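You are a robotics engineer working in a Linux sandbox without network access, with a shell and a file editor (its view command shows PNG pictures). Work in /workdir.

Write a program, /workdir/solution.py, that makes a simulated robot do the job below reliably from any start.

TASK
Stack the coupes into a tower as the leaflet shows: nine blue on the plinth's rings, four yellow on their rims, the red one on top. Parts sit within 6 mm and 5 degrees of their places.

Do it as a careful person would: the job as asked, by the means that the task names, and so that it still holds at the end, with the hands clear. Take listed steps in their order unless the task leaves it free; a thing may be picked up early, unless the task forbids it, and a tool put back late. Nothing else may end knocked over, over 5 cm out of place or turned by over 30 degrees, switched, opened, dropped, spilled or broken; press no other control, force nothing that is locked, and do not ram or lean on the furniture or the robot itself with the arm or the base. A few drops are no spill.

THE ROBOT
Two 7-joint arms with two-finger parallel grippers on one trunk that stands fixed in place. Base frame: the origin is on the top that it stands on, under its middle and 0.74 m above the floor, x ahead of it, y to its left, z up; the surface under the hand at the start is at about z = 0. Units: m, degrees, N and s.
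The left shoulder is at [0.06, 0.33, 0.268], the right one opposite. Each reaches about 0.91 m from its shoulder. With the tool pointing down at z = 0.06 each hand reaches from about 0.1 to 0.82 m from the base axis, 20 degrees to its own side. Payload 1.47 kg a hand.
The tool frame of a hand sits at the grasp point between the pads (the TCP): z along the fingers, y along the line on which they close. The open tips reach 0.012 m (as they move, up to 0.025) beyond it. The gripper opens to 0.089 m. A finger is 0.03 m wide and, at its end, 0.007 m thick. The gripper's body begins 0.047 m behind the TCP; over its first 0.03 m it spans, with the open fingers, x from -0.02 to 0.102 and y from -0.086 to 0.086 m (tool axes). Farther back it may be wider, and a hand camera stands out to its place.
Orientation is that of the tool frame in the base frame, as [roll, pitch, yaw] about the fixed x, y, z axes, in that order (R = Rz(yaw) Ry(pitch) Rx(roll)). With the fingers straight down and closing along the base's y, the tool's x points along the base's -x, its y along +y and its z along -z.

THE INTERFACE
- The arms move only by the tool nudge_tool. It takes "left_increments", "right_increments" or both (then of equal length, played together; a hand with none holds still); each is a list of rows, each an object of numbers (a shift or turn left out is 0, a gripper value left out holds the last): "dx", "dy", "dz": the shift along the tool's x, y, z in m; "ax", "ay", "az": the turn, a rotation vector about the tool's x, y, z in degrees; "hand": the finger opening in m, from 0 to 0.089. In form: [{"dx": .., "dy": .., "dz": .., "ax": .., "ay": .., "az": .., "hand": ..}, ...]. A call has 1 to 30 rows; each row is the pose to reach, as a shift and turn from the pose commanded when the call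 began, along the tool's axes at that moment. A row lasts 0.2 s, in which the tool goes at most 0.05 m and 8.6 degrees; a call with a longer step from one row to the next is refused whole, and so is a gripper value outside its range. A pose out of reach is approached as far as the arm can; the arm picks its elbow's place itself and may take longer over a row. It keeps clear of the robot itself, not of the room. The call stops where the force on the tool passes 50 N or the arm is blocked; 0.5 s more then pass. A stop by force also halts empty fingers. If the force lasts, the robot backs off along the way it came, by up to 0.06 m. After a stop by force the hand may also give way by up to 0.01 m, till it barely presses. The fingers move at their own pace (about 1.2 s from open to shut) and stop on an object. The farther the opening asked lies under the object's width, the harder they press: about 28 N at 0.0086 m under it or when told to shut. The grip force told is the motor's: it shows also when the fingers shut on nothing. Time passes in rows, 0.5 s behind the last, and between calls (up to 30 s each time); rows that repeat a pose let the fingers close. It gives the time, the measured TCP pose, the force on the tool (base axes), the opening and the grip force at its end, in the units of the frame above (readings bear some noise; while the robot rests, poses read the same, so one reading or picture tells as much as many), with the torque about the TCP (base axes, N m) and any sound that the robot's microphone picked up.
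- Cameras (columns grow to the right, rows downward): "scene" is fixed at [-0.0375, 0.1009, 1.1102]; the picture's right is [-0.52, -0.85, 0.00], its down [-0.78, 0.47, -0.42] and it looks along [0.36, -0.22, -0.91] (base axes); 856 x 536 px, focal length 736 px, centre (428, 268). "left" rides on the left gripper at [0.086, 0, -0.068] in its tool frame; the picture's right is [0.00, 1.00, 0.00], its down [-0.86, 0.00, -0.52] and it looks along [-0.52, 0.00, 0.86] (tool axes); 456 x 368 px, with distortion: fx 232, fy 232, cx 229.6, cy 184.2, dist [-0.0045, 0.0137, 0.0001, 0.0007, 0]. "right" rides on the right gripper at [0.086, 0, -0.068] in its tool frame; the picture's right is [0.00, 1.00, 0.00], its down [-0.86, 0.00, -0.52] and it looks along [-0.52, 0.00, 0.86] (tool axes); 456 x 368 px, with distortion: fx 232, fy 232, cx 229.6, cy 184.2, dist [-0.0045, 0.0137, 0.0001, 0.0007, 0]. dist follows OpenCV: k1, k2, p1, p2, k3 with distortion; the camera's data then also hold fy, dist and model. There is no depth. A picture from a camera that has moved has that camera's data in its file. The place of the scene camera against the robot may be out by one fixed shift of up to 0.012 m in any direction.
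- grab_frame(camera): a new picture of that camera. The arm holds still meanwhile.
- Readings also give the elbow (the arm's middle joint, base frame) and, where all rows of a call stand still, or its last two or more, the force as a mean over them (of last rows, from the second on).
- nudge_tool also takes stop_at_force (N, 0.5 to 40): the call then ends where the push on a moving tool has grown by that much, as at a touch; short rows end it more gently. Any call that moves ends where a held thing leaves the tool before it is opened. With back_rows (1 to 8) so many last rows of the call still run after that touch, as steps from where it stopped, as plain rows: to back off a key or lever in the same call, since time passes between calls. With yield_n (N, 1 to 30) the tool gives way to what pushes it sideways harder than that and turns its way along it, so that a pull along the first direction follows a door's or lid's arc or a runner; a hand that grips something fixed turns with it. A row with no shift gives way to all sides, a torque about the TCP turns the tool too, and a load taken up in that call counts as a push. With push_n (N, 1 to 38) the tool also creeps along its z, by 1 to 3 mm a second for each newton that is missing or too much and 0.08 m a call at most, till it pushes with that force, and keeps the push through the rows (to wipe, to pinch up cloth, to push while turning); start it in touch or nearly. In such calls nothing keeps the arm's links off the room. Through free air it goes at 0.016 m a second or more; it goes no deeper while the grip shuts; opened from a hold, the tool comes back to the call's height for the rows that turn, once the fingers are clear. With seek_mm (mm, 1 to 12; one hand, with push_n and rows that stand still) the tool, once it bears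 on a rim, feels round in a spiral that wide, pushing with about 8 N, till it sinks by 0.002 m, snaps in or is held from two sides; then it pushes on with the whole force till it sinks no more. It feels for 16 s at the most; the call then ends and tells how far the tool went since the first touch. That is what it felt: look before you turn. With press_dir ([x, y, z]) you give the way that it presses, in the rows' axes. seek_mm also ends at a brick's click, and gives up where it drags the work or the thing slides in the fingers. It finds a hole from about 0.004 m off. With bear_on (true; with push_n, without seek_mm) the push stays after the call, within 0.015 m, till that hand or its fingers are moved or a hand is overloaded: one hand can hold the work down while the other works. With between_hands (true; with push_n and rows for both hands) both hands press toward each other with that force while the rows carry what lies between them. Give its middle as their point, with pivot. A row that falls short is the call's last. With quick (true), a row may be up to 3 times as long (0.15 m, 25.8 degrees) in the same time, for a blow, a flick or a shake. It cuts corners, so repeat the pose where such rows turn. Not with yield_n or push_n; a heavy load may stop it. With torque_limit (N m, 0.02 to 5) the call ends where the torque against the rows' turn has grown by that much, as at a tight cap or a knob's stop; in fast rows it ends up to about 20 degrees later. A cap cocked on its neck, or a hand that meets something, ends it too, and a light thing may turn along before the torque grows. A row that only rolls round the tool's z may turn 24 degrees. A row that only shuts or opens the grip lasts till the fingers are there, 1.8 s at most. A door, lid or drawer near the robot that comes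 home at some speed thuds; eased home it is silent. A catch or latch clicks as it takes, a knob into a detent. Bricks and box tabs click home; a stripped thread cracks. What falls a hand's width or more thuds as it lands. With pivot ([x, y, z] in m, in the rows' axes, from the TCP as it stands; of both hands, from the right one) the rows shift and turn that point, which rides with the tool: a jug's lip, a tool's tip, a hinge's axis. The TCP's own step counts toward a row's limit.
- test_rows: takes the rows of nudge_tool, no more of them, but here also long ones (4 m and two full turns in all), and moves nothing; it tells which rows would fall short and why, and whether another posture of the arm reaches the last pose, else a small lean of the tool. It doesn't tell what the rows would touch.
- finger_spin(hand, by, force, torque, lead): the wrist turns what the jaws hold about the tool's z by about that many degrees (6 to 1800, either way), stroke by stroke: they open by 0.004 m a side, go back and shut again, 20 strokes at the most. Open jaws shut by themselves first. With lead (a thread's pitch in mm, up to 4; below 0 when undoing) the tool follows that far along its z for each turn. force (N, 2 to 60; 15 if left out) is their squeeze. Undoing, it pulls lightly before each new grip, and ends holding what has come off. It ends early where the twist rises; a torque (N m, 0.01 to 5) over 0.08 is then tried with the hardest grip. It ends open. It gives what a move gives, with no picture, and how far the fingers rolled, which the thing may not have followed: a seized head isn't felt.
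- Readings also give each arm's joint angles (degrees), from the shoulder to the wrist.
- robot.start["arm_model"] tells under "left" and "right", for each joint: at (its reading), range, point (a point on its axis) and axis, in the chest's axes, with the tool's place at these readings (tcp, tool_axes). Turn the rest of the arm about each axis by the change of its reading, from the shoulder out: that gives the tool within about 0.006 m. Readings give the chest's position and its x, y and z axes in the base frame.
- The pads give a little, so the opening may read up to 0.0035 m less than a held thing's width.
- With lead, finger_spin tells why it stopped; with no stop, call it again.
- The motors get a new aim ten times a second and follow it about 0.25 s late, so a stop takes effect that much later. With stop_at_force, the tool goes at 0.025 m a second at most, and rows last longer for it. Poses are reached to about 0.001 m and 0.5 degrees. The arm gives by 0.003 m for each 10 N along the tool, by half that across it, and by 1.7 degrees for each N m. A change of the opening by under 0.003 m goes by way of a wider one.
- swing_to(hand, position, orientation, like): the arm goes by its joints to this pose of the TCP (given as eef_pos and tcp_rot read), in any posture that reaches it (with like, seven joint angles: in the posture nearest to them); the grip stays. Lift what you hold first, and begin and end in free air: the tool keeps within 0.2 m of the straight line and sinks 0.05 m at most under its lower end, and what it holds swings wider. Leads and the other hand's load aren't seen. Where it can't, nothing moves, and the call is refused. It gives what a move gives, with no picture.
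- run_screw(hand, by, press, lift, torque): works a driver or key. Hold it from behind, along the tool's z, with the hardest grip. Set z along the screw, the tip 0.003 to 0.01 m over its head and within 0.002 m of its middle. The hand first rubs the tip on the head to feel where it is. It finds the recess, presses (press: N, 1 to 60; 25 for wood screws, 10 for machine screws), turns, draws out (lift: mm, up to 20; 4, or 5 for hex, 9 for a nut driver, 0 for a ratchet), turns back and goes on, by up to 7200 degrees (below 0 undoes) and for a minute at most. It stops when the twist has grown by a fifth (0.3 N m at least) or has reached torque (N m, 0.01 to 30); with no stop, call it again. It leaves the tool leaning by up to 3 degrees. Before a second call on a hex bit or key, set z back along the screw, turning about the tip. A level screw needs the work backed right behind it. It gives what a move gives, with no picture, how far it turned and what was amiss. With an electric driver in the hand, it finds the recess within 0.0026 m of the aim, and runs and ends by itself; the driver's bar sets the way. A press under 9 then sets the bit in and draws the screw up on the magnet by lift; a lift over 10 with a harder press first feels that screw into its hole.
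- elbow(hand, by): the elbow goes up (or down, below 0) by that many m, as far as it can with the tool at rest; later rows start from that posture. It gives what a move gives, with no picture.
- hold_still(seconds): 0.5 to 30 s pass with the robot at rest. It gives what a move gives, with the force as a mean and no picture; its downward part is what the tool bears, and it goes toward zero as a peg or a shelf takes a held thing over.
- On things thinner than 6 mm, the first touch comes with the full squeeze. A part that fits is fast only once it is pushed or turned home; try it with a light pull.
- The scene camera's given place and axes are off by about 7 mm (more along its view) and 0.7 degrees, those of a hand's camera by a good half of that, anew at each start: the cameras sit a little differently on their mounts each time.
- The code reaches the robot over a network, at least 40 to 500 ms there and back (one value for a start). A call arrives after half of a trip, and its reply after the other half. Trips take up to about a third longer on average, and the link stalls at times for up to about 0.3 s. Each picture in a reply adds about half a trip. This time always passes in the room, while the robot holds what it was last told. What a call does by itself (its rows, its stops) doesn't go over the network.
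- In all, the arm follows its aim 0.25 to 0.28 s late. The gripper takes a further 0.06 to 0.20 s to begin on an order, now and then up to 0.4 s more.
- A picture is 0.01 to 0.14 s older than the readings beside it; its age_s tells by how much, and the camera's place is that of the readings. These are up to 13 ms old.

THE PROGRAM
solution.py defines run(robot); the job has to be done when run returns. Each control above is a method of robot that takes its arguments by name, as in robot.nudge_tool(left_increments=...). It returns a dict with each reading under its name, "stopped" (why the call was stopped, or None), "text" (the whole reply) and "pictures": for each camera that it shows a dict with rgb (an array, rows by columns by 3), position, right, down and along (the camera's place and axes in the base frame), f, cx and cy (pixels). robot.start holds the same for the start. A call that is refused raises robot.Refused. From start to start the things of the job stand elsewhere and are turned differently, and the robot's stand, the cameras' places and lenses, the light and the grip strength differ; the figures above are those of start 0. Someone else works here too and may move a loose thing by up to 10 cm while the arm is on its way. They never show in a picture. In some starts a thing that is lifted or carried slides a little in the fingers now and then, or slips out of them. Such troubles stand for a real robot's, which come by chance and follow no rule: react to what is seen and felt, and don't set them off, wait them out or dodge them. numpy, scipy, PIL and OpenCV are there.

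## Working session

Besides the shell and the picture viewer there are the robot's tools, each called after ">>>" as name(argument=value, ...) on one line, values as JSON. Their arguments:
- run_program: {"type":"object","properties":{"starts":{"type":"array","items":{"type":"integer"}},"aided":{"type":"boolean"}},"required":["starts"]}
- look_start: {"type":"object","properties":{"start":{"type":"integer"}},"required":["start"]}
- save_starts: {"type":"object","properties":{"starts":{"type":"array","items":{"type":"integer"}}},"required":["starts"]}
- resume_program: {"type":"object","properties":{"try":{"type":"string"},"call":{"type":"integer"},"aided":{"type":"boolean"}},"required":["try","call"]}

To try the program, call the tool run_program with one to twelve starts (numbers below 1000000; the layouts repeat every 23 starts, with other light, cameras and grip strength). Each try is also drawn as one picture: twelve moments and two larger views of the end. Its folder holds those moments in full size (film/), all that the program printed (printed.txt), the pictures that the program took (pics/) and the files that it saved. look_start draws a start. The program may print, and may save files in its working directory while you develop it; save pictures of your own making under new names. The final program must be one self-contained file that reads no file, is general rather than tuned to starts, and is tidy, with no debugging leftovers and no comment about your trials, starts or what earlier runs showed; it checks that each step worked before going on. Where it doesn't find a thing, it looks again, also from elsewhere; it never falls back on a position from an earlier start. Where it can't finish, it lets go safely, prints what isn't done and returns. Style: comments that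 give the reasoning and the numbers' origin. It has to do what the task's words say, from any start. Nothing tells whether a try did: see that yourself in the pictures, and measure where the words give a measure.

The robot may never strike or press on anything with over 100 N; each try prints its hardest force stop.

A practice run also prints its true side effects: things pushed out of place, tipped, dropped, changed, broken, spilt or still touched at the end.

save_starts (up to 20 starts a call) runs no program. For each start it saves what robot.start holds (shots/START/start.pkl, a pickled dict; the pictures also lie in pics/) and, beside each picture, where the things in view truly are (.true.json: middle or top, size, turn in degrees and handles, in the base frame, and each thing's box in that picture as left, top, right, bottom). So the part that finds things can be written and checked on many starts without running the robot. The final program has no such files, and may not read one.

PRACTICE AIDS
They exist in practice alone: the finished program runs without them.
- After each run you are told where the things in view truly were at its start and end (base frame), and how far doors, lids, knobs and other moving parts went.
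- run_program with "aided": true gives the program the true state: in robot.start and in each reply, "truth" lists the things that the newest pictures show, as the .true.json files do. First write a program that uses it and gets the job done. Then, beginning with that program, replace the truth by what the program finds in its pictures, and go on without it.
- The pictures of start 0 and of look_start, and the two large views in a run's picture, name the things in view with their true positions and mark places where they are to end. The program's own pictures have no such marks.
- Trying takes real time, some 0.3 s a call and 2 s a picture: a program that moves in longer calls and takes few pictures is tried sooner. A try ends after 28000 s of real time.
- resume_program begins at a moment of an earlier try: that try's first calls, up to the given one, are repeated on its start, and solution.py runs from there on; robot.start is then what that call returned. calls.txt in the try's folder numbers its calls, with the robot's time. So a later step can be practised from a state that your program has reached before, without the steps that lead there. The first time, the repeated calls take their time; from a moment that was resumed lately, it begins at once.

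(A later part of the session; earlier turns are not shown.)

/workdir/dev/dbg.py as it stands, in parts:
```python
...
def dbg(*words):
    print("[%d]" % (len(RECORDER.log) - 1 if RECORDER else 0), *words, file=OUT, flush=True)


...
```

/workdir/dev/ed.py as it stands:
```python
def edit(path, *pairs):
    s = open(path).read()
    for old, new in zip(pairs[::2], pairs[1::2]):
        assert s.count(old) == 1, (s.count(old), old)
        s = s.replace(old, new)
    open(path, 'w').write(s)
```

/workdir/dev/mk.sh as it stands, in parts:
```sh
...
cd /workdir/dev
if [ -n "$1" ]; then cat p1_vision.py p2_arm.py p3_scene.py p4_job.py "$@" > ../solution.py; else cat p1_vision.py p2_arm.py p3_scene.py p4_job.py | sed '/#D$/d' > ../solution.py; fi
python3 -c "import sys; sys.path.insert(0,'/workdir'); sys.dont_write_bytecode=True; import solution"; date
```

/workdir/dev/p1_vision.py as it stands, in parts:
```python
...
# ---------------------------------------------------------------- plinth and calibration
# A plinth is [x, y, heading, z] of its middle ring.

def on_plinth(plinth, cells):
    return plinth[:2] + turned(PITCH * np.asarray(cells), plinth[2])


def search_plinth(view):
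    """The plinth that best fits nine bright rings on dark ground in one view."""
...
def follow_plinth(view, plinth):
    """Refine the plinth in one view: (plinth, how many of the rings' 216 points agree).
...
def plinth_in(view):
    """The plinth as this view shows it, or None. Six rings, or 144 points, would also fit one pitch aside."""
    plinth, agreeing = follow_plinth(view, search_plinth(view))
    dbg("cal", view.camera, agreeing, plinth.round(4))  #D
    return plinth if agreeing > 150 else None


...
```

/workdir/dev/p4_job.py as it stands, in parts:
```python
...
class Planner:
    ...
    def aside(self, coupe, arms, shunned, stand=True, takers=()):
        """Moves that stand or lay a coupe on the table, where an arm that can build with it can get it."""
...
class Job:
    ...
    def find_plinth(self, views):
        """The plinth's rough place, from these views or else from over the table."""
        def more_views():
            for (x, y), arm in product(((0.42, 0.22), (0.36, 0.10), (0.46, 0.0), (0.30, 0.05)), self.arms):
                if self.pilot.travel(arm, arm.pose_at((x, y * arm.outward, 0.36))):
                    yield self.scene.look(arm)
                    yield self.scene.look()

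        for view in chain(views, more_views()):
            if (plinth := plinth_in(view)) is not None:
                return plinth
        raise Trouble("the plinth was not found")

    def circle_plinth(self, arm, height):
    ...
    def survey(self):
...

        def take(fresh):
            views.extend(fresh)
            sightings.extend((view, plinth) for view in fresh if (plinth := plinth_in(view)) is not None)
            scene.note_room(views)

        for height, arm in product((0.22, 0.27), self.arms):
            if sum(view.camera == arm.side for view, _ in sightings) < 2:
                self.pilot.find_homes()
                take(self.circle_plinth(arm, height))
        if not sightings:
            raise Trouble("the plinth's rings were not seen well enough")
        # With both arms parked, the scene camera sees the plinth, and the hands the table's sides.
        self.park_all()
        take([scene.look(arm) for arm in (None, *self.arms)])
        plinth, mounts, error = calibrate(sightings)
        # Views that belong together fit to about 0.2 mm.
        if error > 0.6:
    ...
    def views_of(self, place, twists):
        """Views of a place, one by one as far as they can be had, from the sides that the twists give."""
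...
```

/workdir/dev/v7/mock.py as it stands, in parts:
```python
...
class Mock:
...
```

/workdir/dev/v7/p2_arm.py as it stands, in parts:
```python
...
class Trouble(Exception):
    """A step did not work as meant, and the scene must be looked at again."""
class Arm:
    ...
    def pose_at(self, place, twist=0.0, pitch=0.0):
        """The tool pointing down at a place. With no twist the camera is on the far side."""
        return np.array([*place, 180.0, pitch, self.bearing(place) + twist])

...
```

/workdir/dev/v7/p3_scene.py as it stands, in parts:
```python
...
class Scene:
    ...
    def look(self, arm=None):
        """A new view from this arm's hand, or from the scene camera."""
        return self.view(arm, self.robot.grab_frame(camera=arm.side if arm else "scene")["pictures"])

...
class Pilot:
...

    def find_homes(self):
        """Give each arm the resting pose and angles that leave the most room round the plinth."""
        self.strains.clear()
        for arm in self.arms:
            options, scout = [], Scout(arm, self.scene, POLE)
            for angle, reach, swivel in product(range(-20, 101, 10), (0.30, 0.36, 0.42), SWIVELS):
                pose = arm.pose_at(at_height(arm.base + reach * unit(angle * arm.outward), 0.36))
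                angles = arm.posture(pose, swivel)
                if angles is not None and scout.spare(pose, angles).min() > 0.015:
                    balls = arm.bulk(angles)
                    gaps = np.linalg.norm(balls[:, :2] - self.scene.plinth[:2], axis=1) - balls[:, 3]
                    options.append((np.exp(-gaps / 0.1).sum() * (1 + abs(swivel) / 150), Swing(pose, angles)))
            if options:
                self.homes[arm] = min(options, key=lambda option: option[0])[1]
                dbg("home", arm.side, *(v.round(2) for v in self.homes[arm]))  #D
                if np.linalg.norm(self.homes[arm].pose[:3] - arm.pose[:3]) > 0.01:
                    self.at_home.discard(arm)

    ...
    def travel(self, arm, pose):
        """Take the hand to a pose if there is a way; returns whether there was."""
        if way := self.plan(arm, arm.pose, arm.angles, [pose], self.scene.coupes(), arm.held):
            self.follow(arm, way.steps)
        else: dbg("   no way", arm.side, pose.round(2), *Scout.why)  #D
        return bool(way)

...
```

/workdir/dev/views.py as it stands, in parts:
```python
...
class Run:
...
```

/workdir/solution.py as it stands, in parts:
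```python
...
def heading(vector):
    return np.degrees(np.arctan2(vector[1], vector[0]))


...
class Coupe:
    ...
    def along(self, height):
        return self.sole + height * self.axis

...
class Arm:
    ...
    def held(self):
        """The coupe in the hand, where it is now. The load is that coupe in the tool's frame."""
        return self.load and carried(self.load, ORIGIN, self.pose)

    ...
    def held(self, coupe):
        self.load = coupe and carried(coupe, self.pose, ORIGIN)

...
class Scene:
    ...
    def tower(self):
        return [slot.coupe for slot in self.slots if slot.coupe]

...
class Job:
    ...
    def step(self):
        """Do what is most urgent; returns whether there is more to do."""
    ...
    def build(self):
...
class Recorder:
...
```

```bash
cd /workdir/dev; cat > e.py <<'E'
from ed import edit
edit('p4_job.py',
'''        """The plinth's rough place, from these views or else from over the table."""
        def more_views():
            for (x, y), arm in product(((0.42, 0.22), (0.36, 0.10), (0.46, 0.0), (0.30, 0.05)), self.arms):
                if self.pilot.travel(arm, arm.pose_at((x, y * arm.outward, 0.36))):
                    yield self.scene.look(arm)
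                    yield self.scene.look()

        for view in chain(views, more_views()):
            if (plinth := plinth_in(view)) is not None:
                return plinth
        raise Trouble("the plinth was not found")
''',
'''        """The plinth's rough place: from these views, else from over what they show of it, or over the table."""
        guesses = sorted((follow_plinth(view, search_plinth(view)) for view in views), key=lambda guess: -guess[1])
        dbg("guesses", [(plinth.round(3), agreeing) for plinth, agreeing in guesses])  #D
        if guesses[0][1] > ALL_RINGS:
            return guesses[0][0]
        places = ([plinth[:2] for plinth, agreeing in guesses if agreeing > ALL_RINGS / 3]
                  + [np.array([x, self.scene.walls.mean() + y]) for y, x in product((0, 0.15, -0.15), (0.34, 0.22))])
        self.pilot.find_homes(places[0])
        for place in places:
            for view in islice(self.views_of(place, (0, -60, 60)), 2):
                if (plinth := plinth_in(view)) is not None:
                    return plinth
        raise Trouble("the plinth was not found")
''',
'''                self.pilot.find_homes()
                take(''', '''                self.pilot.find_homes(scene.plinth)
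                take(''',
'''        self.pilot.find_homes()
        for view in views:''', '''        self.pilot.find_homes(plinth)
        for view in views:''')
edit('p3_scene.py',
'''    def find_homes(self):
        """Give each arm the resting pose and angles that leave the most room round the plinth."""''',
'''    def find_homes(self, place):
        """Give each arm the resting pose and angles that leave the most room round the place of work."""''',
"balls[:, :2] - self.scene.plinth[:2]", "balls[:, :2] - place[:2]")
edit('p1_vision.py',
'''    """The plinth as this view shows it, or None. Six rings, or 144 points, would also fit one pitch aside."""''',
'''    """The plinth as this view shows it, or None."""''',
"agreeing > 150", "agreeing > ALL_RINGS",
'''# A plinth is [x, y, heading, z] of its middle ring.
''', '''# A plinth is [x, y, heading, z] of its middle ring.

ALL_RINGS = 150   # of 216 ring points; the 144 of six rings would also fit one pitch aside

''')
E
python3 e.py; ./mk.sh dbg.py
cat > /tmp/k.py <<'E'
import sys, os; sys.path[:0]=['/workdir/dev','/tmp']
import views as V, numpy as np, old_solution as O
S=V.S; O.dbg=lambda *a:None
new=S.ring_pixels
for run in sys.argv[1:]:
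    out=[]
    for f in (O.ring_pixels,new):
        S.ring_pixels=f; R=V.Run(run)
        t=[t for t in R.L[0][2]['truth'] if 'plinth' in t['name']][0]
        out.append('%s err %s yaw %.1f fit %.2f'%(R.counts,((R.scene.plinth[:2]-t['centre'][:2])*1000).round(1),(R.scene.plinth[2]-t['yaw']+45)%90-45,R.err))
    print(run,*out,sep='\n    ')
E
python3 /tmp/k.py 021_start{200,201,202,203,204,205} > /tmp/k1.txt & python3 /tmp/k.py 021_start{206,208,209,210,211} > /tmp/k2.txt; wait; cat /tmp/k1.txt /tmp/k2.txt
```

```text
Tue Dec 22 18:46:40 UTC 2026
021_start200
    [214, 172, 215, 201, 207, 216, 216] err [ 0.1 -1. ] yaw -0.2 fit 0.25
    [214, 172, 215, 201, 207, 216, 216] err [ 0.1 -1. ] yaw -0.2 fit 0.25
021_start201
    [202, 186, 191, 211, 203, 208, 216] err [0.1 0.4] yaw 0.0 fit 0.27
    [209, 200, 215, 211, 203, 208, 216] err [0.1 0.4] yaw 0.0 fit 0.26
021_start202
    [205, 185, 216, 216, 210, 207, 216] err [-0.6 -0.4] yaw -0.6 fit 0.21
    [205, 185, 216, 216, 210, 207, 216] err [-0.6 -0.4] yaw -0.6 fit 0.21
021_start203
    [216, 196, 210, 199, 208, 213, 177] err [-0.7  0.1] yaw 0.2 fit 0.18
    [216, 196, 210, 205, 208, 216, 177] err [-0.7  0.1] yaw 0.2 fit 0.18
021_start204
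    [210, 210, 213, 213, 193, 216, 216] err [ 0.2 -0.3] yaw 0.2 fit 0.15
    [210, 210, 213, 216, 193, 216, 216] err [ 0.2 -0.3] yaw 0.2 fit 0.15
021_start205
    [216, 198, 202, 212, 216, 216, 216] err [ 0.6 -0.5] yaw 0.3 fit 0.13
    [216, 198, 207, 212, 216, 216, 216] err [ 0.6 -0.5] yaw 0.3 fit 0.13
021_start206
    [216, 205, 209, 216, 197, 211, 216] err [-0.3  1.6] yaw -0.3 fit 0.23
    [216, 205, 209, 216, 197, 211, 216] err [-0.3  1.6] yaw -0.3 fit 0.23
021_start208
    [115, 0, 176, 216, 200, 213, 119] err [-0.5 -0.6] yaw 0.4 fit 0.07
    [115, 200, 176, 216, 200, 213, 167] err [-0.5 -0.6] yaw 0.4 fit 0.08
021_start209
    [216, 197, 207, 210, 196, 216, 190] err [ 0.5 -0.2] yaw -0.1 fit 0.21
    [216, 197, 207, 210, 196, 216, 216] err [ 0.5 -0.2] yaw -0.1 fit 0.21
021_start210
    [216, 209, 216, 213, 216, 205, 216] err [ 0.6 -0. ] yaw 0.8 fit 0.16
    [216, 209, 216, 213, 216, 205, 216] err [ 0.6 -0. ] yaw 0.8 fit 0.16
021_start211
    [216, 209, 210, 212, 191, 211, 215] err [-0.4  0.4] yaw 0.1 fit 0.27
    [216, 209, 210, 215, 191, 211, 216] err [-0.4  0.4] yaw 0.1 fit 0.27
```

```bash
cd /tmp/mock/j; for f in f100 f119 f124 f132 f133; do echo "=== $f"; head -1 $f.txt | cut -c1-250; grep -v '  no \|held \|  down\|cal \|home\|tower \|room:' $f.txt | tail -n +8 | grep -n -B7 -A3 -m1 'MOCK EVENT\|IMPASSE' | cut -c1-230; done
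```

```text
=== f100
FUZZ 48 {'seed': 100, 'slips': {3: 'lie', 12: 'slide', 2: 'lie', 6: 'slide'}, 'knocks': {2: 'lie'}, 'moves': [4, 9], 'jitter': 0}
=== f119
FUZZ 26 {'seed': 119, 'slips': {12: 'lie', 14: 'slide', 13: 'lie', 16: 'lie'}, 'knocks': {12: 'lie', 13: 'lie'}, 'moves': [2], 'jitter': 0}
48-[284]   stray blue [ 0.1416 -0.0491  0.0384] 87 -127
49-[284] searched; missing [] 6
50-[301] pick right yellow [ 0.199  -0.1329  0.09  ] moved [-0.1  0.   0. ] gap 0.0555 28 twist 91 pitch 0.0
51-[311] None: off by [ 0.  -0.2  0. ] mm 1.0 right 483.5 [ 0.41 -0.08  0.  ]
52-[318] pick right yellow [ 0.3346 -0.4441  0.024 ] moved [ 0.1 -0.1  0. ] gap 0.0555 28 twist -29 pitch 20.0
53-  MOCK slip slide [ 0.352 -0.471  0.113]
54-[330] None: off by [0.7 1.4 0. ] mm 1.0 right 523.4 [ 0.38 -0.5   0.  ]
55:[330] IMPASSE 1 [('yellow', array([0.483, 0.244, 0.   ]), 0), ('red', array([0.391, 0.258, 0.   ]), 0), ('yellow', array([0.141, 0.154, 0.   ]), 0), ('blue', array([ 0.165, -0.018,  0.036]), 87), ('yellow', array([ 0.41, -0.08,
56-[337]   hint [ 0.142 -0.049] ['blue']
57-[347]   stray fits [(np.float64(1.74), array([ 0.129, -0.066,  0.04 ]), 87)]
58-[347]   stray blue [ 0.1416 -0.0491  0.0385] 87 -127
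=== f124
FUZZ 55 {'seed': 124, 'slips': {16: 'flip', 15: 'stand', 13: 'slide', 19: 'lie'}, 'knocks': {}, 'moves': [2, 10], 'jitter': 1}
54-  MOCK slip flip [0.363 0.266 0.115]
55-Trouble: the yellow coupe slipped out.
56-[327] TROUBLE the yellow coupe slipped out [  0.368   0.266   0.187 180.      0.      1.63 ] 
57-[330]   hint [0.368 0.266] ['yellow']
58-[336]   stray fits [(np.float64(2.15), array([0.232, 0.32 , 0.018]), 180), (np.float64(2.17), array([0.232, 0.32 , 0.018]), 180), (np.float64(2.17), array([0.232, 0.32 , 0.018]), 180), (np.float64(2.15), array([0.232, 0.32 , 0.
59-[336]   stray yellow [0.2316 0.3198 0.039 ] 180 -90
60-[336] searched; missing [] 2
61:[348] IMPASSE 1 [('red', array([0.433, 0.313, 0.   ]), 0), ('yellow', array([0.232, 0.32 , 0.078]), 180)] ['yellow at [0.5, -0.5]'] []
62-[355]   hint [0.232 0.32 ] ['yellow']
63-[363]   stray fits [(np.float64(3.16), array([0.232, 0.32 , 0.018]), 180)]
64-[363]   stray yellow [0.2316 0.3198 0.039 ] 180 -90
=== f132
FUZZ 53 {'seed': 132, 'slips': {4: 'flip'}, 'knocks': {}, 'moves': [1, 12], 'jitter': 0}
25-[96]   stray fits [(np.float64(3.28), array([ 0.451, -0.121,  0.018]), 180)]
26-[96]   stray blue [ 0.4513 -0.1211  0.039 ] 180 -90
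27-[96] searched; missing [] 13
28-[113] pick right yellow [ 0.35  -0.174  0.   ] moved [0.1 0.1 0. ] gap 0.0555 28 twist 104 pitch 0.0
29-[123] None: off by [-0.1 -0.1  0. ] mm 1.0 right 191.7 [ 0.41 -0.35  0.  ]
30-[128] pick right blue [ 0.277 -0.42   0.   ] moved [ 0.1 -0.   0. ] gap 0.0555 28 twist 0 pitch 0.0
31-[139] blue at [0.0, -1.0]: off by [-0.1 -0.  -0. ] mm 0.98 right 218.9 [ 0.2938 -0.055   0.012 ]
32:  MOCK EVENT hand hits something at [  0.451  -0.121   0.031 180.    -55.    -76.898] guarded=None
33-[148] pick right blue [ 0.4512 -0.121   0.078 ] moved [-0.1  0.1  0. ] gap 0.04 0 twist -105 pitch -55.0
34-Trouble: the fingers did not close on a bowl.
35-[148] TROUBLE the fingers did not close on a bowl [  0.451  -0.121   0.031 180.    -55.    -76.898] 
=== f133
FUZZ 32 {'seed': 133, 'slips': {1: 'lie', 10: 'lie', 5: 'lie', 7: 'slide'}, 'knocks': {}, 'moves': [10, 0], 'jitter': 0}
42-[151] searched; missing [] 12
43-[151]   DETOUR right 5 False
44-[159] pick right blue [ 0.4097 -0.3801  0.0299] moved [-0.2 -0.1  0. ] gap 0.0555 28 twist -125 pitch 32.0
45-  MOCK slip slide [ 0.457 -0.331  0.105]
46-[173] None: off by [-0.2 -1.4  0. ] mm 1.0 right 279.7 [ 0.44 -0.41  0.  ]
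47-[178] pick right yellow [ 0.347 -0.23   0.   ] moved [-0.1 -0.2  0. ] gap 0.0555 28 twist -89 pitch 0.0
48-[188] None: off by [-0.   0.2  0. ] mm 1.0 right 303.6 [ 0.32 -0.17  0.  ]
49:  MOCK EVENT hand hits something at [   0.482   -0.16     0.03   180.      20.    -109.702] guarded=4
50-Trouble: the fingers met something on their way down.
51-[192] TROUBLE the fingers met something on their way down [   0.481   -0.161    0.031  180.      20.    -109.702] 
52-[195]   hint [ 0.484 -0.184] ['blue']
```

```bash
cd /tmp/mock/j; grep -v '  no \|cal \|home\|tower \|room:' f100.txt | tail -n +4 | cut -c1-210 | head -50; echo; echo ==== f133;  grep -v '  no \|held \|  down\|cal \|home\|tower \|room:\|^Trouble' f133.txt | tail -n +52 | cut -c1-200 | head -70
```

```text
[37]   new blue [0.292 0.223 0.   ] left 0.9
[37]   new yellow [0.507 0.323 0.   ] left 1.0
[37]   new yellow [0.433 0.222 0.   ] left 1.0
[37]   new red [0.401 0.417 0.   ] left 1.0
[37]   new blue [ 0.581 -0.286  0.   ] right 0.99
[37]   new yellow [ 0.41  -0.184  0.   ] right 1.0
[37]   new blue [ 0.259 -0.152  0.   ] left 0.98
[37]   new blue [0.069 0.209 0.   ] left 0.94
[37]   new blue [ 0.302 -0.318  0.   ] left 0.8
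[37]   new blue [0.066 0.106 0.   ] left 0.95
[37]   new blue [ 0.186 -0.246  0.   ] left 0.62
[37]   new yellow [ 0.095 -0.173  0.   ] left 0.93
[37] front [ 1. -1.] [25.7 25.6 13.1 13.3] 
 [[0.9 0.9 0.4 0.9 0.9 0.9 0.9 0.9 0.9 0.9 0.2 0.9 0.9 0.2]
 [0.9 0.9 0.2 0.9 0.9 0.9 0.9 0.9 0.9 0.9 0.2 0.9 0.9 0.2]]
[37] plinth at [0.255  0.024  3.0014 0.012 ], rings fit to 0.02 mm; leaflet at [0.53  0.052 0.   ]; middle 0.004 {'left': [-0.0, -0.0, -0.0, 0.0, -0.0, -0.0], 'right': [0.0, 0.1, 0.0, -0.0, 0.0, 0.0], 'scene': 
[42] pick right yellow [ 0.095 -0.173  0.   ] moved [-0. -0.  0.] gap 0.0555 28 twist 0 pitch 20.0
[46]   held [ 0.2 -0.2  0.1] tilt 0.1 0.88 gap 0.0555
[49]   down True [ 0.2 -0.1 -0.7]
[52] None: off by [-0.2  0.1  0. ] mm 0.95 right 84.1 [ 0.32 -0.41  0.  ]
[65] pick left blue [0.069 0.209 0.   ] moved [0.2 0.2 0. ] gap 0.0555 28 twist -43 pitch 20.0
  MOCK slip lie [0.309 0.136 0.117]
Trouble: the blue coupe slipped out.
[71] TROUBLE the blue coupe slipped out [  0.313   0.131   0.187 180.     20.    -51.104] 
[74]   hint [0.313 0.131] ['blue']
[80]   stray fits [(np.float64(1.98), array([0.325, 0.253, 0.028]), 87), (np.float64(1.97), array([0.325, 0.253, 0.028]), 87), (np.float64(1.95), array([0.325, 0.253, 0.028]), 87), (np.float64(1.96), array([0.3
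[80]   stray blue [0.3088 0.2657 0.0265] 87 -38
[80] searched; missing [] 14
[85] pick left blue [0.2919 0.223  0.    ] moved [ 0. -0.  0.] gap 0.0555 28 twist 44 pitch 0.0
  MOCK EVENT held hits something at [  0.297   0.225   0.089 180.      0.     20.166] guarded=None
Trouble: the left arm stopped: the force on the tool passed its limit.
[87] TROUBLE the left arm stopped: the force on the tool passed its limit [  0.296   0.225   0.072 180.      0.     20.166] 
Trouble: the left arm stopped: the force on the tool passed its limit.
[89] TROUBLE the left arm stopped: the force on the tool passed its limit [  0.297   0.225   0.081 180.      0.     20.166] 
Trouble: the left arm stopped: the force on the tool passed its limit.
[91] TROUBLE the left arm stopped: the force on the tool passed its limit [  0.297   0.225   0.081 180.      0.     20.166] 
Trouble: the left arm stopped: the force on the tool passed its limit.
[93] TROUBLE the left arm stopped: the force on the tool passed its limit [  0.297   0.225   0.081 180.      0.     20.166] 
Trouble: the left arm stopped: the force on the tool passed its limit.
[95] TROUBLE the left arm stopped: the force on the tool passed its limit [  0.297   0.225   0.081 180.      0.     20.166] 
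Trouble: the left arm stopped: the force on the tool passed its limit.
[97] TROUBLE the left arm stopped: the force on the tool passed its limit [  0.296   0.225   0.08  180.      0.     20.166] 
Trouble: the left arm stopped: the force on the tool passed its limit.
[99] TROUBLE the left arm stopped: the force on the tool passed its limit [  0.296   0.224   0.08  180.      0.     20.166] 
Trouble: the left arm stopped: the force on the tool passed its limit.
[101] TROUBLE the left arm stopped: the force on the tool passed its limit [  0.297   0.224   0.08  180.      0.     20.166] 
Not done: blue at [-1.0, -1.0], blue at [-1.0, 0.0], blue at [-1.0, 1.0], blue at [0.0, -1.0], blue at [0.0, 0.0], blue at [0.0, 1.0], blue at [1.0, -1.0], blue at [1.0, 0.0], blue at [1.0, 1.0], yellow at [-0.
RESULT  48 BAD done=0 worst=451.7 carries=3 t=179 pics=20 tests=20 swings=22 events=['held hits something at [  0.297   0.225   0.089 180.      0.     20.166] guarded=None'] cpu 13

==== f133
[178] pick right yellow [ 0.347 -0.23   0.   ] moved [-0.1 -0.2  0. ] gap 0.0555 28 twist -89 pitch 0.0
[188] None: off by [-0.   0.2  0. ] mm 1.0 right 303.6 [ 0.32 -0.17  0.  ]
  MOCK EVENT hand hits something at [   0.482   -0.16     0.03   180.      20.    -109.702] guarded=4
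[192] TROUBLE the fingers met something on their way down [   0.481   -0.161    0.031  180.      20.    -109.702] 
[195]   hint [ 0.484 -0.184] ['blue']
[201]   stray fits [(np.float64(2.34), array([ 0.484, -0.163,  0.028]), 87), (np.float64(2.35), array([ 0.484, -0.163,  0.028]), 87), (np.float64(2.35), array([ 0.484, -0.163,  0.028]), 87)]
[201]   stray blue [ 0.4842 -0.1835  0.0264] 87 90
[201] searched; missing [] 12
[220] pick right blue [ 0.4843 -0.2227  0.0241] moved [-0.1 -0.2  0. ] gap 0.0555 28 twist -132 pitch 44.0
[231]   hint [ 0.29 -0.44] ['blue']
[231]   DETOUR right 2 False
[237]   stray fits [(np.float64(2.56), array([ 0.244, -0.402,  0.03 ]), 90), (np.float64(2.56), array([ 0.244, -0.402,  0.03 ]), 90), (np.float64(1.22), array([ 0.244, -0.401,  0.031]), 77), (np.float
[237]   stray blue [ 0.2598 -0.4152  0.03  ] 90 140
[237] searched; missing [] 12
[244] pick right blue [ 0.4398 -0.4114  0.    ] moved [0. 0. 0.] gap 0.0555 28 twist 15 pitch 0.0
  MOCK slip lie [ 0.418 -0.099  0.115]
[246] TROUBLE the blue coupe slipped out [  0.422  -0.096   0.187 180.      0.     37.81 ] 
[249]   hint [ 0.422 -0.096] ['blue']
[255]   stray fits [(np.float64(2.49), array([ 0.319, -0.007,  0.04 ]), 87), (np.float64(2.47), array([ 0.319, -0.007,  0.04 ]), 87), (np.float64(2.49), array([ 0.319, -0.007,  0.04 ]), 87), (np.float
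[255]   stray blue [0.3257 0.0131 0.0384] 87 -108
[255] searched; missing [] 12
[277] pick left yellow [0.317 0.162 0.   ] moved [ 0.1 -0.3  0. ] gap 0.0555 28 twist 0 pitch 0.0
[287] None: off by [-0.1  0.1  0. ] mm 1.0 left 469.1 [0.32 0.22 0.  ]
[292] pick left blue [0.3376 0.0501 0.0361] moved [-0. -0.  0.] gap 0.0555 28 twist 125 pitch 0.0
[302]   hint [ 0.44 -0.23] ['blue']
[311]   stray fits [(np.float64(2.55), array([ 0.39 , -0.264,  0.03 ]), 90), (np.float64(2.56), array([ 0.39 , -0.264,  0.03 ]), 90), (np.float64(2.54), array([ 0.39 , -0.264,  0.03 ]), 90), (np.float
[311]   stray blue [ 0.4077 -0.252   0.03  ] 90 -146
[311] searched; missing [] 12
[319] pick left blue [ 0.4399 -0.2301  0.03  ] moved [-0.1 -0.  -0. ] gap 0.0555 28 twist -84 pitch 20.0
[319]   DETOUR left 6 True
[335] None: off by [-0.1 -0.5  0. ] mm 1.0 left 552.9 [ 0.44 -0.17  0.  ]
[344] pick right blue [ 0.29   -0.4401  0.0301] moved [ 0.1 -0.1 -0. ] gap 0.0555 28 twist -18 pitch 20.0
[355]   hint [ 0.38 -0.29] ['blue']
[361]   stray fits [(np.float64(2.57), array([ 0.32 , -0.297,  0.03 ]), 90), (np.float64(2.59), array([ 0.32 , -0.297,  0.03 ]), 90), (np.float64(2.57), array([ 0.32 , -0.297,  0.03 ]), 90)]
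[361]   stray blue [ 0.3412 -0.2949  0.0301] 90 -173
[361] searched; missing [] 12
[366] pick right blue [ 0.4399 -0.1705  0.    ] moved [0. 0. 0.] gap 0.0555 28 twist 15 pitch 0.0
[377] blue at [1.0, -1.0]: off by [-0.  -0.1 -0. ] mm 0.98 right 624.0 [ 0.357 -0.062  0.012]
[382] pick right yellow [ 0.32   -0.1698  0.    ] moved [0. 0. 0.] gap 0.0555 28 twist 30 pitch 0.0
[392] None: off by [-0.2 -0.1  0. ] mm 1.0 right 647.0 [ 0.38 -0.47  0.  ]
[399] pick left blue [0.228 0.168 0.   ] moved [ 0.1 -0.   0. ] gap 0.0555 28 twist 89 pitch 0.0
[410] blue at [-1.0, 0.0]: off by [ 0.   0.1 -0. ] mm 0.98 left 676.0 [0.233 0.    0.012]
[415] pick left blue [0.426 0.194 0.   ] moved [-0.1 -0.   0. ] gap 0.0555 28 twist 104 pitch 0.0
[426] blue at [0.0, 0.0]: off by [ 0.1  0.1 -0. ] mm 0.89 left 699.6 [0.295 0.    0.012]
[431] pick left blue [0.286 0.43  0.   ] moved [-0.  -0.3  0. ] gap 0.0555 28 twist 104 pitch 0.0
[442] blue at [1.0, 0.0]: off by [ 0. -0. -0.] mm 0.85 left 726.8 [ 0.357 -0.     0.012]
[447] pick left blue [ 0.209 -0.297  0.   ] moved [0. 0. 0.] gap 0.0555 28 twist 90 pitch 0.0
[458] blue at [-1.0, 1.0]: off by [-0.1 -0.1 -0. ] mm 0.98 left 753.4 [0.233 0.062 0.012]
[466] pick right blue [0.239 0.257 0.   ] moved [ 0.1 -0.   0. ] gap 0.0555 28 twist 0 pitch 0.0
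[477] blue at [0.0, 1.0]: off by [ 0.1  0.  -0. ] mm 0.85 right 784.9 [0.295 0.062 0.012]
[477] IMPASSE 1 [('red', array([0.396, 0.338, 0.   ]), 0), ('yellow', array([0.38, 0.43, 0.  ]), 0), ('yellow', array([ 0.137, -0.043,  0.   ]), 0), ('blue', array([ 0.38, -0.29,  0.03]), 90), ('yello
  MOCK EVENT hand hits something at [  0.272  -0.315   0.078 180.      0.     97.122] guarded=2
[484] ROLLED right [ 0.341 -0.295  0.03 ] [-0.005  0.044]
[485]   hint [ 0.341 -0.295] ['blue']
[491]   stray fits [(np.float64(2.38), array([ 0.318, -0.276,  0.03 ]), 90), (np.float64(2.37), array([ 0.318, -0.276,  0.03 ]), 90)]
[491]   stray blue [ 0.3385 -0.2731  0.0301] 90 -173
[491] searched; missing [] 6
[491] IMPASSE 2 [('red', array([0.396, 0.338, 0.   ]), 0), ('yellow', array([0.38, 0.43, 0.  ]), 0), ('yellow', array([ 0.137, -0.043,  0.   ]), 0), ('yellow', array([0.32, 0.22, 0.  ]), 0), ('yellow'
  MOCK EVENT hand hits something at [  0.269  -0.293   0.078 180.      0.     97.179] guarded=2
[498] ROLLED right [ 0.338 -0.273  0.03 ] [-0.005  0.044]
[499]   hint [ 0.338 -0.273] ['blue']
[505]   stray fits [(np.float64(2.37), array([ 0.315, -0.254,  0.03 ]), 90), (np.float64(2.39), array([ 0.315, -0.254,  0.03 ]), 90), (np.float64(1.79), array([ 0.314, -0.254,  0.029]), 88), (np.float
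[505]   stray blue [ 0.3357 -0.2512  0.0301] 90 -173
[505] searched; missing [] 6
[505] IMPASSE 3 [('red', array([0.396, 0.338, 0.   ]), 0), ('yellow', array([0.38, 0.43, 0.  ]), 0), ('yellow', array([ 0.137, -0.043,  0.   ]), 0), ('yellow', array([0.32, 0.22, 0.  ]), 0), ('yellow'
  MOCK EVENT hand hits something at [  0.341  -0.24    0.077 180.      0.    -82.86 ] guarded=2
[512] ROLLED right [ 0.336 -0.251  0.03 ] [ 0.005 -0.044]
[513]   hint [ 0.336 -0.251] ['blue']
[519]   stray fits [(np.float64(2.37), array([ 0.318, -0.276,  0.03 ]), 90), (np.float64(2.36), array([ 0.318, -0.276,  0.03 ]), 90)]
[519]   stray blue [ 0.3384 -0.2731  0.03  ] 90 -173
```

```bash
cd /tmp/mock/j; grep -v '  no \|held \|  down\|cal \|home\|tower \|room:\|^Trouble\|stray fits' f119.txt | sed -n '3p;25,110p' | cut -c1-190
```

```text
[37]   new blue [ 0.417 -0.029  0.   ] left 1.0
[85] pick right blue [ 0.423 -0.151  0.   ] moved [ 0.  -0.3  0. ] gap 0.0555 28 twist 0 pitch 0.0
[96] blue at [0.0, -1.0]: off by [ 0.  -0.1 -0. ] mm 0.98 right 151.0 [ 0.2359 -0.1566  0.012 ]
[101] pick right blue [ 0.308 -0.29   0.   ] moved [ 0. -0.  0.] gap 0.0555 28 twist 15 pitch 0.0
[112] blue at [1.0, -1.0]: off by [-0.1 -0.2 -0. ] mm 0.98 right 174.4 [ 0.2965 -0.1438  0.012 ]
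[117] pick right blue [ 0.572 -0.347  0.   ] moved [0. 0. 0.] gap 0.0555 28 twist -89 pitch 0.0
[128] blue at [-1.0, 0.0]: off by [-0.1 -0.1 -0. ] mm 1.0 right 203.2 [ 0.1624 -0.1089  0.012 ]
[133] pick right blue [ 0.388 -0.515  0.   ] moved [-0. -0.  0.] gap 0.0555 28 twist -15 pitch 0.0
[144] blue at [-1.0, 1.0]: off by [-0.  -0.1 -0. ] mm 1.0 right 231.0 [ 0.1495 -0.0482  0.012 ]
[152] pick left blue [0.231 0.098 0.   ] moved [0.1 0.1 0. ] gap 0.0555 28 twist 0 pitch 0.0
[163] blue at [0.0, 0.0]: off by [-0.  0. -0.] mm 0.9 left 263.7 [ 0.223 -0.096  0.012]
[168] pick left blue [0.389 0.161 0.   ] moved [-0.   0.1  0. ] gap 0.0555 28 twist 119 pitch 0.0
[179] blue at [1.0, 0.0]: off by [ 0.1  0.1 -0. ] mm 0.89 left 287.7 [ 0.2836 -0.0831  0.012 ]
[184] pick left blue [0.282 0.259 0.   ] moved [-0.1  0.   0. ] gap 0.0555 28 twist 119 pitch 0.0
[195] blue at [0.0, 1.0]: off by [ 0.  -0.1 -0. ] mm 0.9 left 312.5 [ 0.2101 -0.0354  0.012 ]
[200] pick left blue [ 0.213 -0.322  0.   ] moved [0.2 0.1 0. ] gap 0.0555 28 twist 90 pitch 0.0
[211] blue at [1.0, 1.0]: off by [-0.  -0.1 -0. ] mm 0.92 left 337.9 [ 0.2708 -0.0225  0.012 ]
[234] pick right yellow [ 0.412 -0.387  0.   ] moved [ 0.  -0.1  0. ] gap 0.0555 28 twist 15 pitch 0.0
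[245] yellow at [-0.5, -0.5]: off by [-0.  -0.2  0. ] mm 1.0 right 387.7 [ 0.1991 -0.1328  0.09  ]
[250] pick right yellow [ 0.2299 -0.5299  0.    ] moved [-0.  0.  0.] gap 0.0555 28 twist 0 pitch 0.0
  MOCK slip lie [ 0.327 -0.457  0.115]
  MOCK knock lie blue [ 0.149 -0.048  0.012]
[254] TROUBLE the yellow coupe slipped out [  0.331  -0.46    0.187 180.      0.    -26.472] 
[257]   hint [ 0.331 -0.46 ] ['yellow']
[263]   stray yellow [ 0.355  -0.4771  0.0264] 87 -58
[263] searched; missing [] 4
The blue at [-1.0, 1.0] is out of place.
[278]   hint [ 0.144 -0.045] ['blue']
[284]   stray blue [ 0.1416 -0.0491  0.0384] 87 -127
[284] searched; missing [] 6
[301] pick right yellow [ 0.199  -0.1329  0.09  ] moved [-0.1  0.   0. ] gap 0.0555 28 twist 91 pitch 0.0
[311] None: off by [ 0.  -0.2  0. ] mm 1.0 right 483.5 [ 0.41 -0.08  0.  ]
[318] pick right yellow [ 0.3346 -0.4441  0.024 ] moved [ 0.1 -0.1  0. ] gap 0.0555 28 twist -29 pitch 20.0
  MOCK slip slide [ 0.352 -0.471  0.113]
[330] None: off by [0.7 1.4 0. ] mm 1.0 right 523.4 [ 0.38 -0.5   0.  ]
[330] IMPASSE 1 [('yellow', array([0.483, 0.244, 0.   ]), 0), ('red', array([0.391, 0.258, 0.   ]), 0), ('yellow', array([0.141, 0.154, 0.   ]), 0), ('blue', array([ 0.165, -0.018,  0.036]),
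[337]   hint [ 0.142 -0.049] ['blue']
[347]   stray blue [ 0.1416 -0.0491  0.0385] 87 -127
[347] searched; missing [] 6
[347] IMPASSE 2 [('yellow', array([0.483, 0.244, 0.   ]), 0), ('red', array([0.391, 0.258, 0.   ]), 0), ('yellow', array([ 0.41, -0.08,  0.  ]), 0), ('yellow', array([ 0.381, -0.499,  0.   ]
[354]   hint [ 0.142 -0.049] ['blue']
[364]   stray blue [ 0.1417 -0.0491  0.0386] 87 -127
[364] searched; missing [] 7
[369] pick right blue [ 0.2708 -0.0226  0.012 ] moved [0. 0. 0.] gap 0.0555 28 twist 1 pitch 0.0
[379] None: off by [-0.1 -0.1  0. ] mm 1.0 right 601.9 [0.29 0.1  0.  ]
[379] IMPASSE 3 [('yellow', array([0.483, 0.244, 0.   ]), 0), ('red', array([0.391, 0.258, 0.   ]), 0), ('yellow', array([ 0.381, -0.499,  0.   ]), 0), ('yellow', array([0.141, 0.154, 0.   ]
[386]   hint [ 0.142 -0.049] ['blue']
[396]   stray blue [ 0.1417 -0.0491  0.0386] 87 -126
[396] searched; missing [] 8
[401] pick right blue [ 0.21   -0.0354  0.012 ] moved [-0.2  0.   0. ] gap 0.0555 28 twist 53 pitch 0.0
  MOCK slip lie [0.38  0.01  0.085]
[404] TROUBLE the blue coupe slipped out [  0.38    0.015   0.157 180.      0.     91.736] 
[407]   hint [0.38  0.015] ['blue']
[413]   stray blue [0.3553 0.1086 0.0263] 87 -165
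[413] searched; missing [] 8
[436] pick left blue [0.2898 0.0999 0.    ] moved [-0.1  0.   0. ] gap 0.0555 28 twist 44 pitch 0.0
[446] None: off by [-0.1 -0.1  0. ] mm 1.0 left 709.1 [0.38 0.37 0.  ]
[453] pick left blue [0.3929 0.1185 0.024 ] moved [-0.1 -0.   0. ] gap 0.0555 28 twist -124 pitch 32.0
[467] None: off by [-0.   0.2  0. ] mm 1.0 left 751.1 [0.38 0.07 0.  ]
[467] IMPASSE 4 [('yellow', array([ 0.381, -0.499,  0.   ]), 0), ('yellow', array([0.141, 0.154, 0.   ]), 0), ('blue', array([ 0.165, -0.018,  0.036]), 87), ('blue', array([0.38, 0.37, 0.  ]
[472]   hint [ 0.142 -0.049] ['blue']
[482]   stray blue [ 0.1416 -0.0491  0.0383] 87 -126
[482] searched; missing [] 9
[487] pick right blue [ 0.2837 -0.083   0.012 ] moved [0. 0. 0.] gap 0.0555 28 twist 9 pitch 0.0
[497] None: off by [-0.2  0.   0. ] mm 1.0 right 799.6 [ 0.41 -0.23  0.  ]
[497] IMPASSE 5 [('yellow', array([ 0.381, -0.499,  0.   ]), 0), ('blue', array([0.38, 0.37, 0.  ]), 0), ('yellow', array([0.483, 0.244, 0.   ]), 0), ('red', array([0.391, 0.258, 0.   ]), 0)
[504]   hint [ 0.142 -0.049] ['blue']
[514]   stray blue [ 0.1416 -0.0491  0.0384] 87 -126
[514] searched; missing [] 10
[519] pick right blue [ 0.2231 -0.0959  0.012 ] moved [0.1 0.  0. ] gap 0.0555 28 twist 2 pitch 0.0
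[529] None: off by [-0.  -0.1  0. ] mm 1.0 right 848.5 [0.29 0.1  0.  ]
[529] IMPASSE 6 [('yellow', array([ 0.381, -0.499,  0.   ]), 0), ('blue', array([0.38, 0.37, 0.  ]), 0), ('yellow', array([0.483, 0.244, 0.   ]), 0), ('red', array([0.391, 0.258, 0.   ]), 0)
[536]   hint [ 0.142 -0.049] ['blue']
[546]   stray blue [ 0.1416 -0.0491  0.0384] 87 -126
[546] searched; missing [] 11
[551] pick right blue [ 0.2965 -0.144   0.012 ] moved [ 0. -0.  0.] gap 0.0555 28 twist 4 pitch 0.0
[561] None: off by [-0.2 -0.   0. ] mm 1.0 right 898.6 [ 0.32 -0.26  0.  ]
[561] IMPASSE 7 [('yellow', array([ 0.381, -0.499,  0.   ]), 0), ('blue', array([0.38, 0.37, 0.  ]), 0), ('yellow', array([0.483, 0.244, 0.   ]), 0), ('red', array([0.391, 0.258, 0.   ]), 0)
[568]   hint [ 0.142 -0.049] ['blue']
[578]   stray blue [ 0.1416 -0.0491  0.0384] 87 -126
[578] searched; missing [] 12
[583] pick right blue [ 0.1621 -0.109   0.012 ] moved [-0.1  0.   0. ] gap 0.0555 28 twist 51 pitch 0.0
[585] TROUBLE the right arm stopped: the force on the tool passed its limit [  0.16   -0.104   0.099 180.      0.    116.996] 
[587] TROUBLE the right arm stopped: the force on the tool passed its limit [  0.16   -0.105   0.107 180.      0.    116.996] 
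[589] TROUBLE the right arm stopped: the force on the tool passed its limit [  0.16   -0.104   0.107 180.      0.    116.996] 
[591] TROUBLE the right arm stopped: the force on the tool passed its limit [  0.16   -0.104   0.108 180.      0.    116.996] 
[593] TROUBLE the right arm stopped: the force on the tool passed its limit [  0.16   -0.105   0.108 180.      0.    116.996] 
```

```bash
cd /workdir/dev; cat > lie.py <<'E'
"""One slip that ends lying; run till it stands again."""
import sys, time, io, contextlib
import mock as M, numpy as np
S=M.S; S.OUT=None
def case(seed):
    r=np.random.default_rng(seed); n=int(r.integers(63)); k=int(r.integers(1,15))
    m=M.Mock(n,seed=seed,slips={k:'lie'}); t0=time.time(); S.RECORDER=rec=S.Recorder(m)
    job=S.Job(rec); step=job.step; info={}
    def wrapped():
        if not m.slips:
            lying=[c for c in m.coupes if c.fallen]
            if lying and 'at' not in info: info.update(at=lying[0].along(0.039).round(3), head=round(S.heading(lying[0].axis)), c0=m.carries, tower=len(job.scene.tower()))
            if not lying and not any(m.held.values()): info['ok']=True; return False
        return step()
    job.step=wrapped; job.finish=lambda:None
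    job.build()
    ev=[e[:40] for e in m.events if 'guarded=2' not in e]
    print('RESULT',seed,n,'OK ' if info.get('ok') and not ev else 'BAD','carries',m.carries-info.get('c0',0),'imp',job.impasses,info,ev,'cpu',round(time.time()-t0))
case(int(sys.argv[1]))
E
cat > lie.sh <<'E'
#!/bin/bash
tag=$1; shift; mkdir -p /tmp/mock/$tag; cd /workdir/dev; cp ../solution.py /tmp/mock/$tag/solution.py
printf '%s\n' "$@" | SOL=/tmp/mock/$tag xargs -P 2 -I{} sh -c "timeout 900 python3 -u lie.py {} > /tmp/mock/$tag/{}.txt 2>&1"
E
chmod +x lie.sh; nohup ./lie.sh la $(seq 1 120) > /dev/null 2>&1 &
sleep 2; echo started
```

```text
started
```

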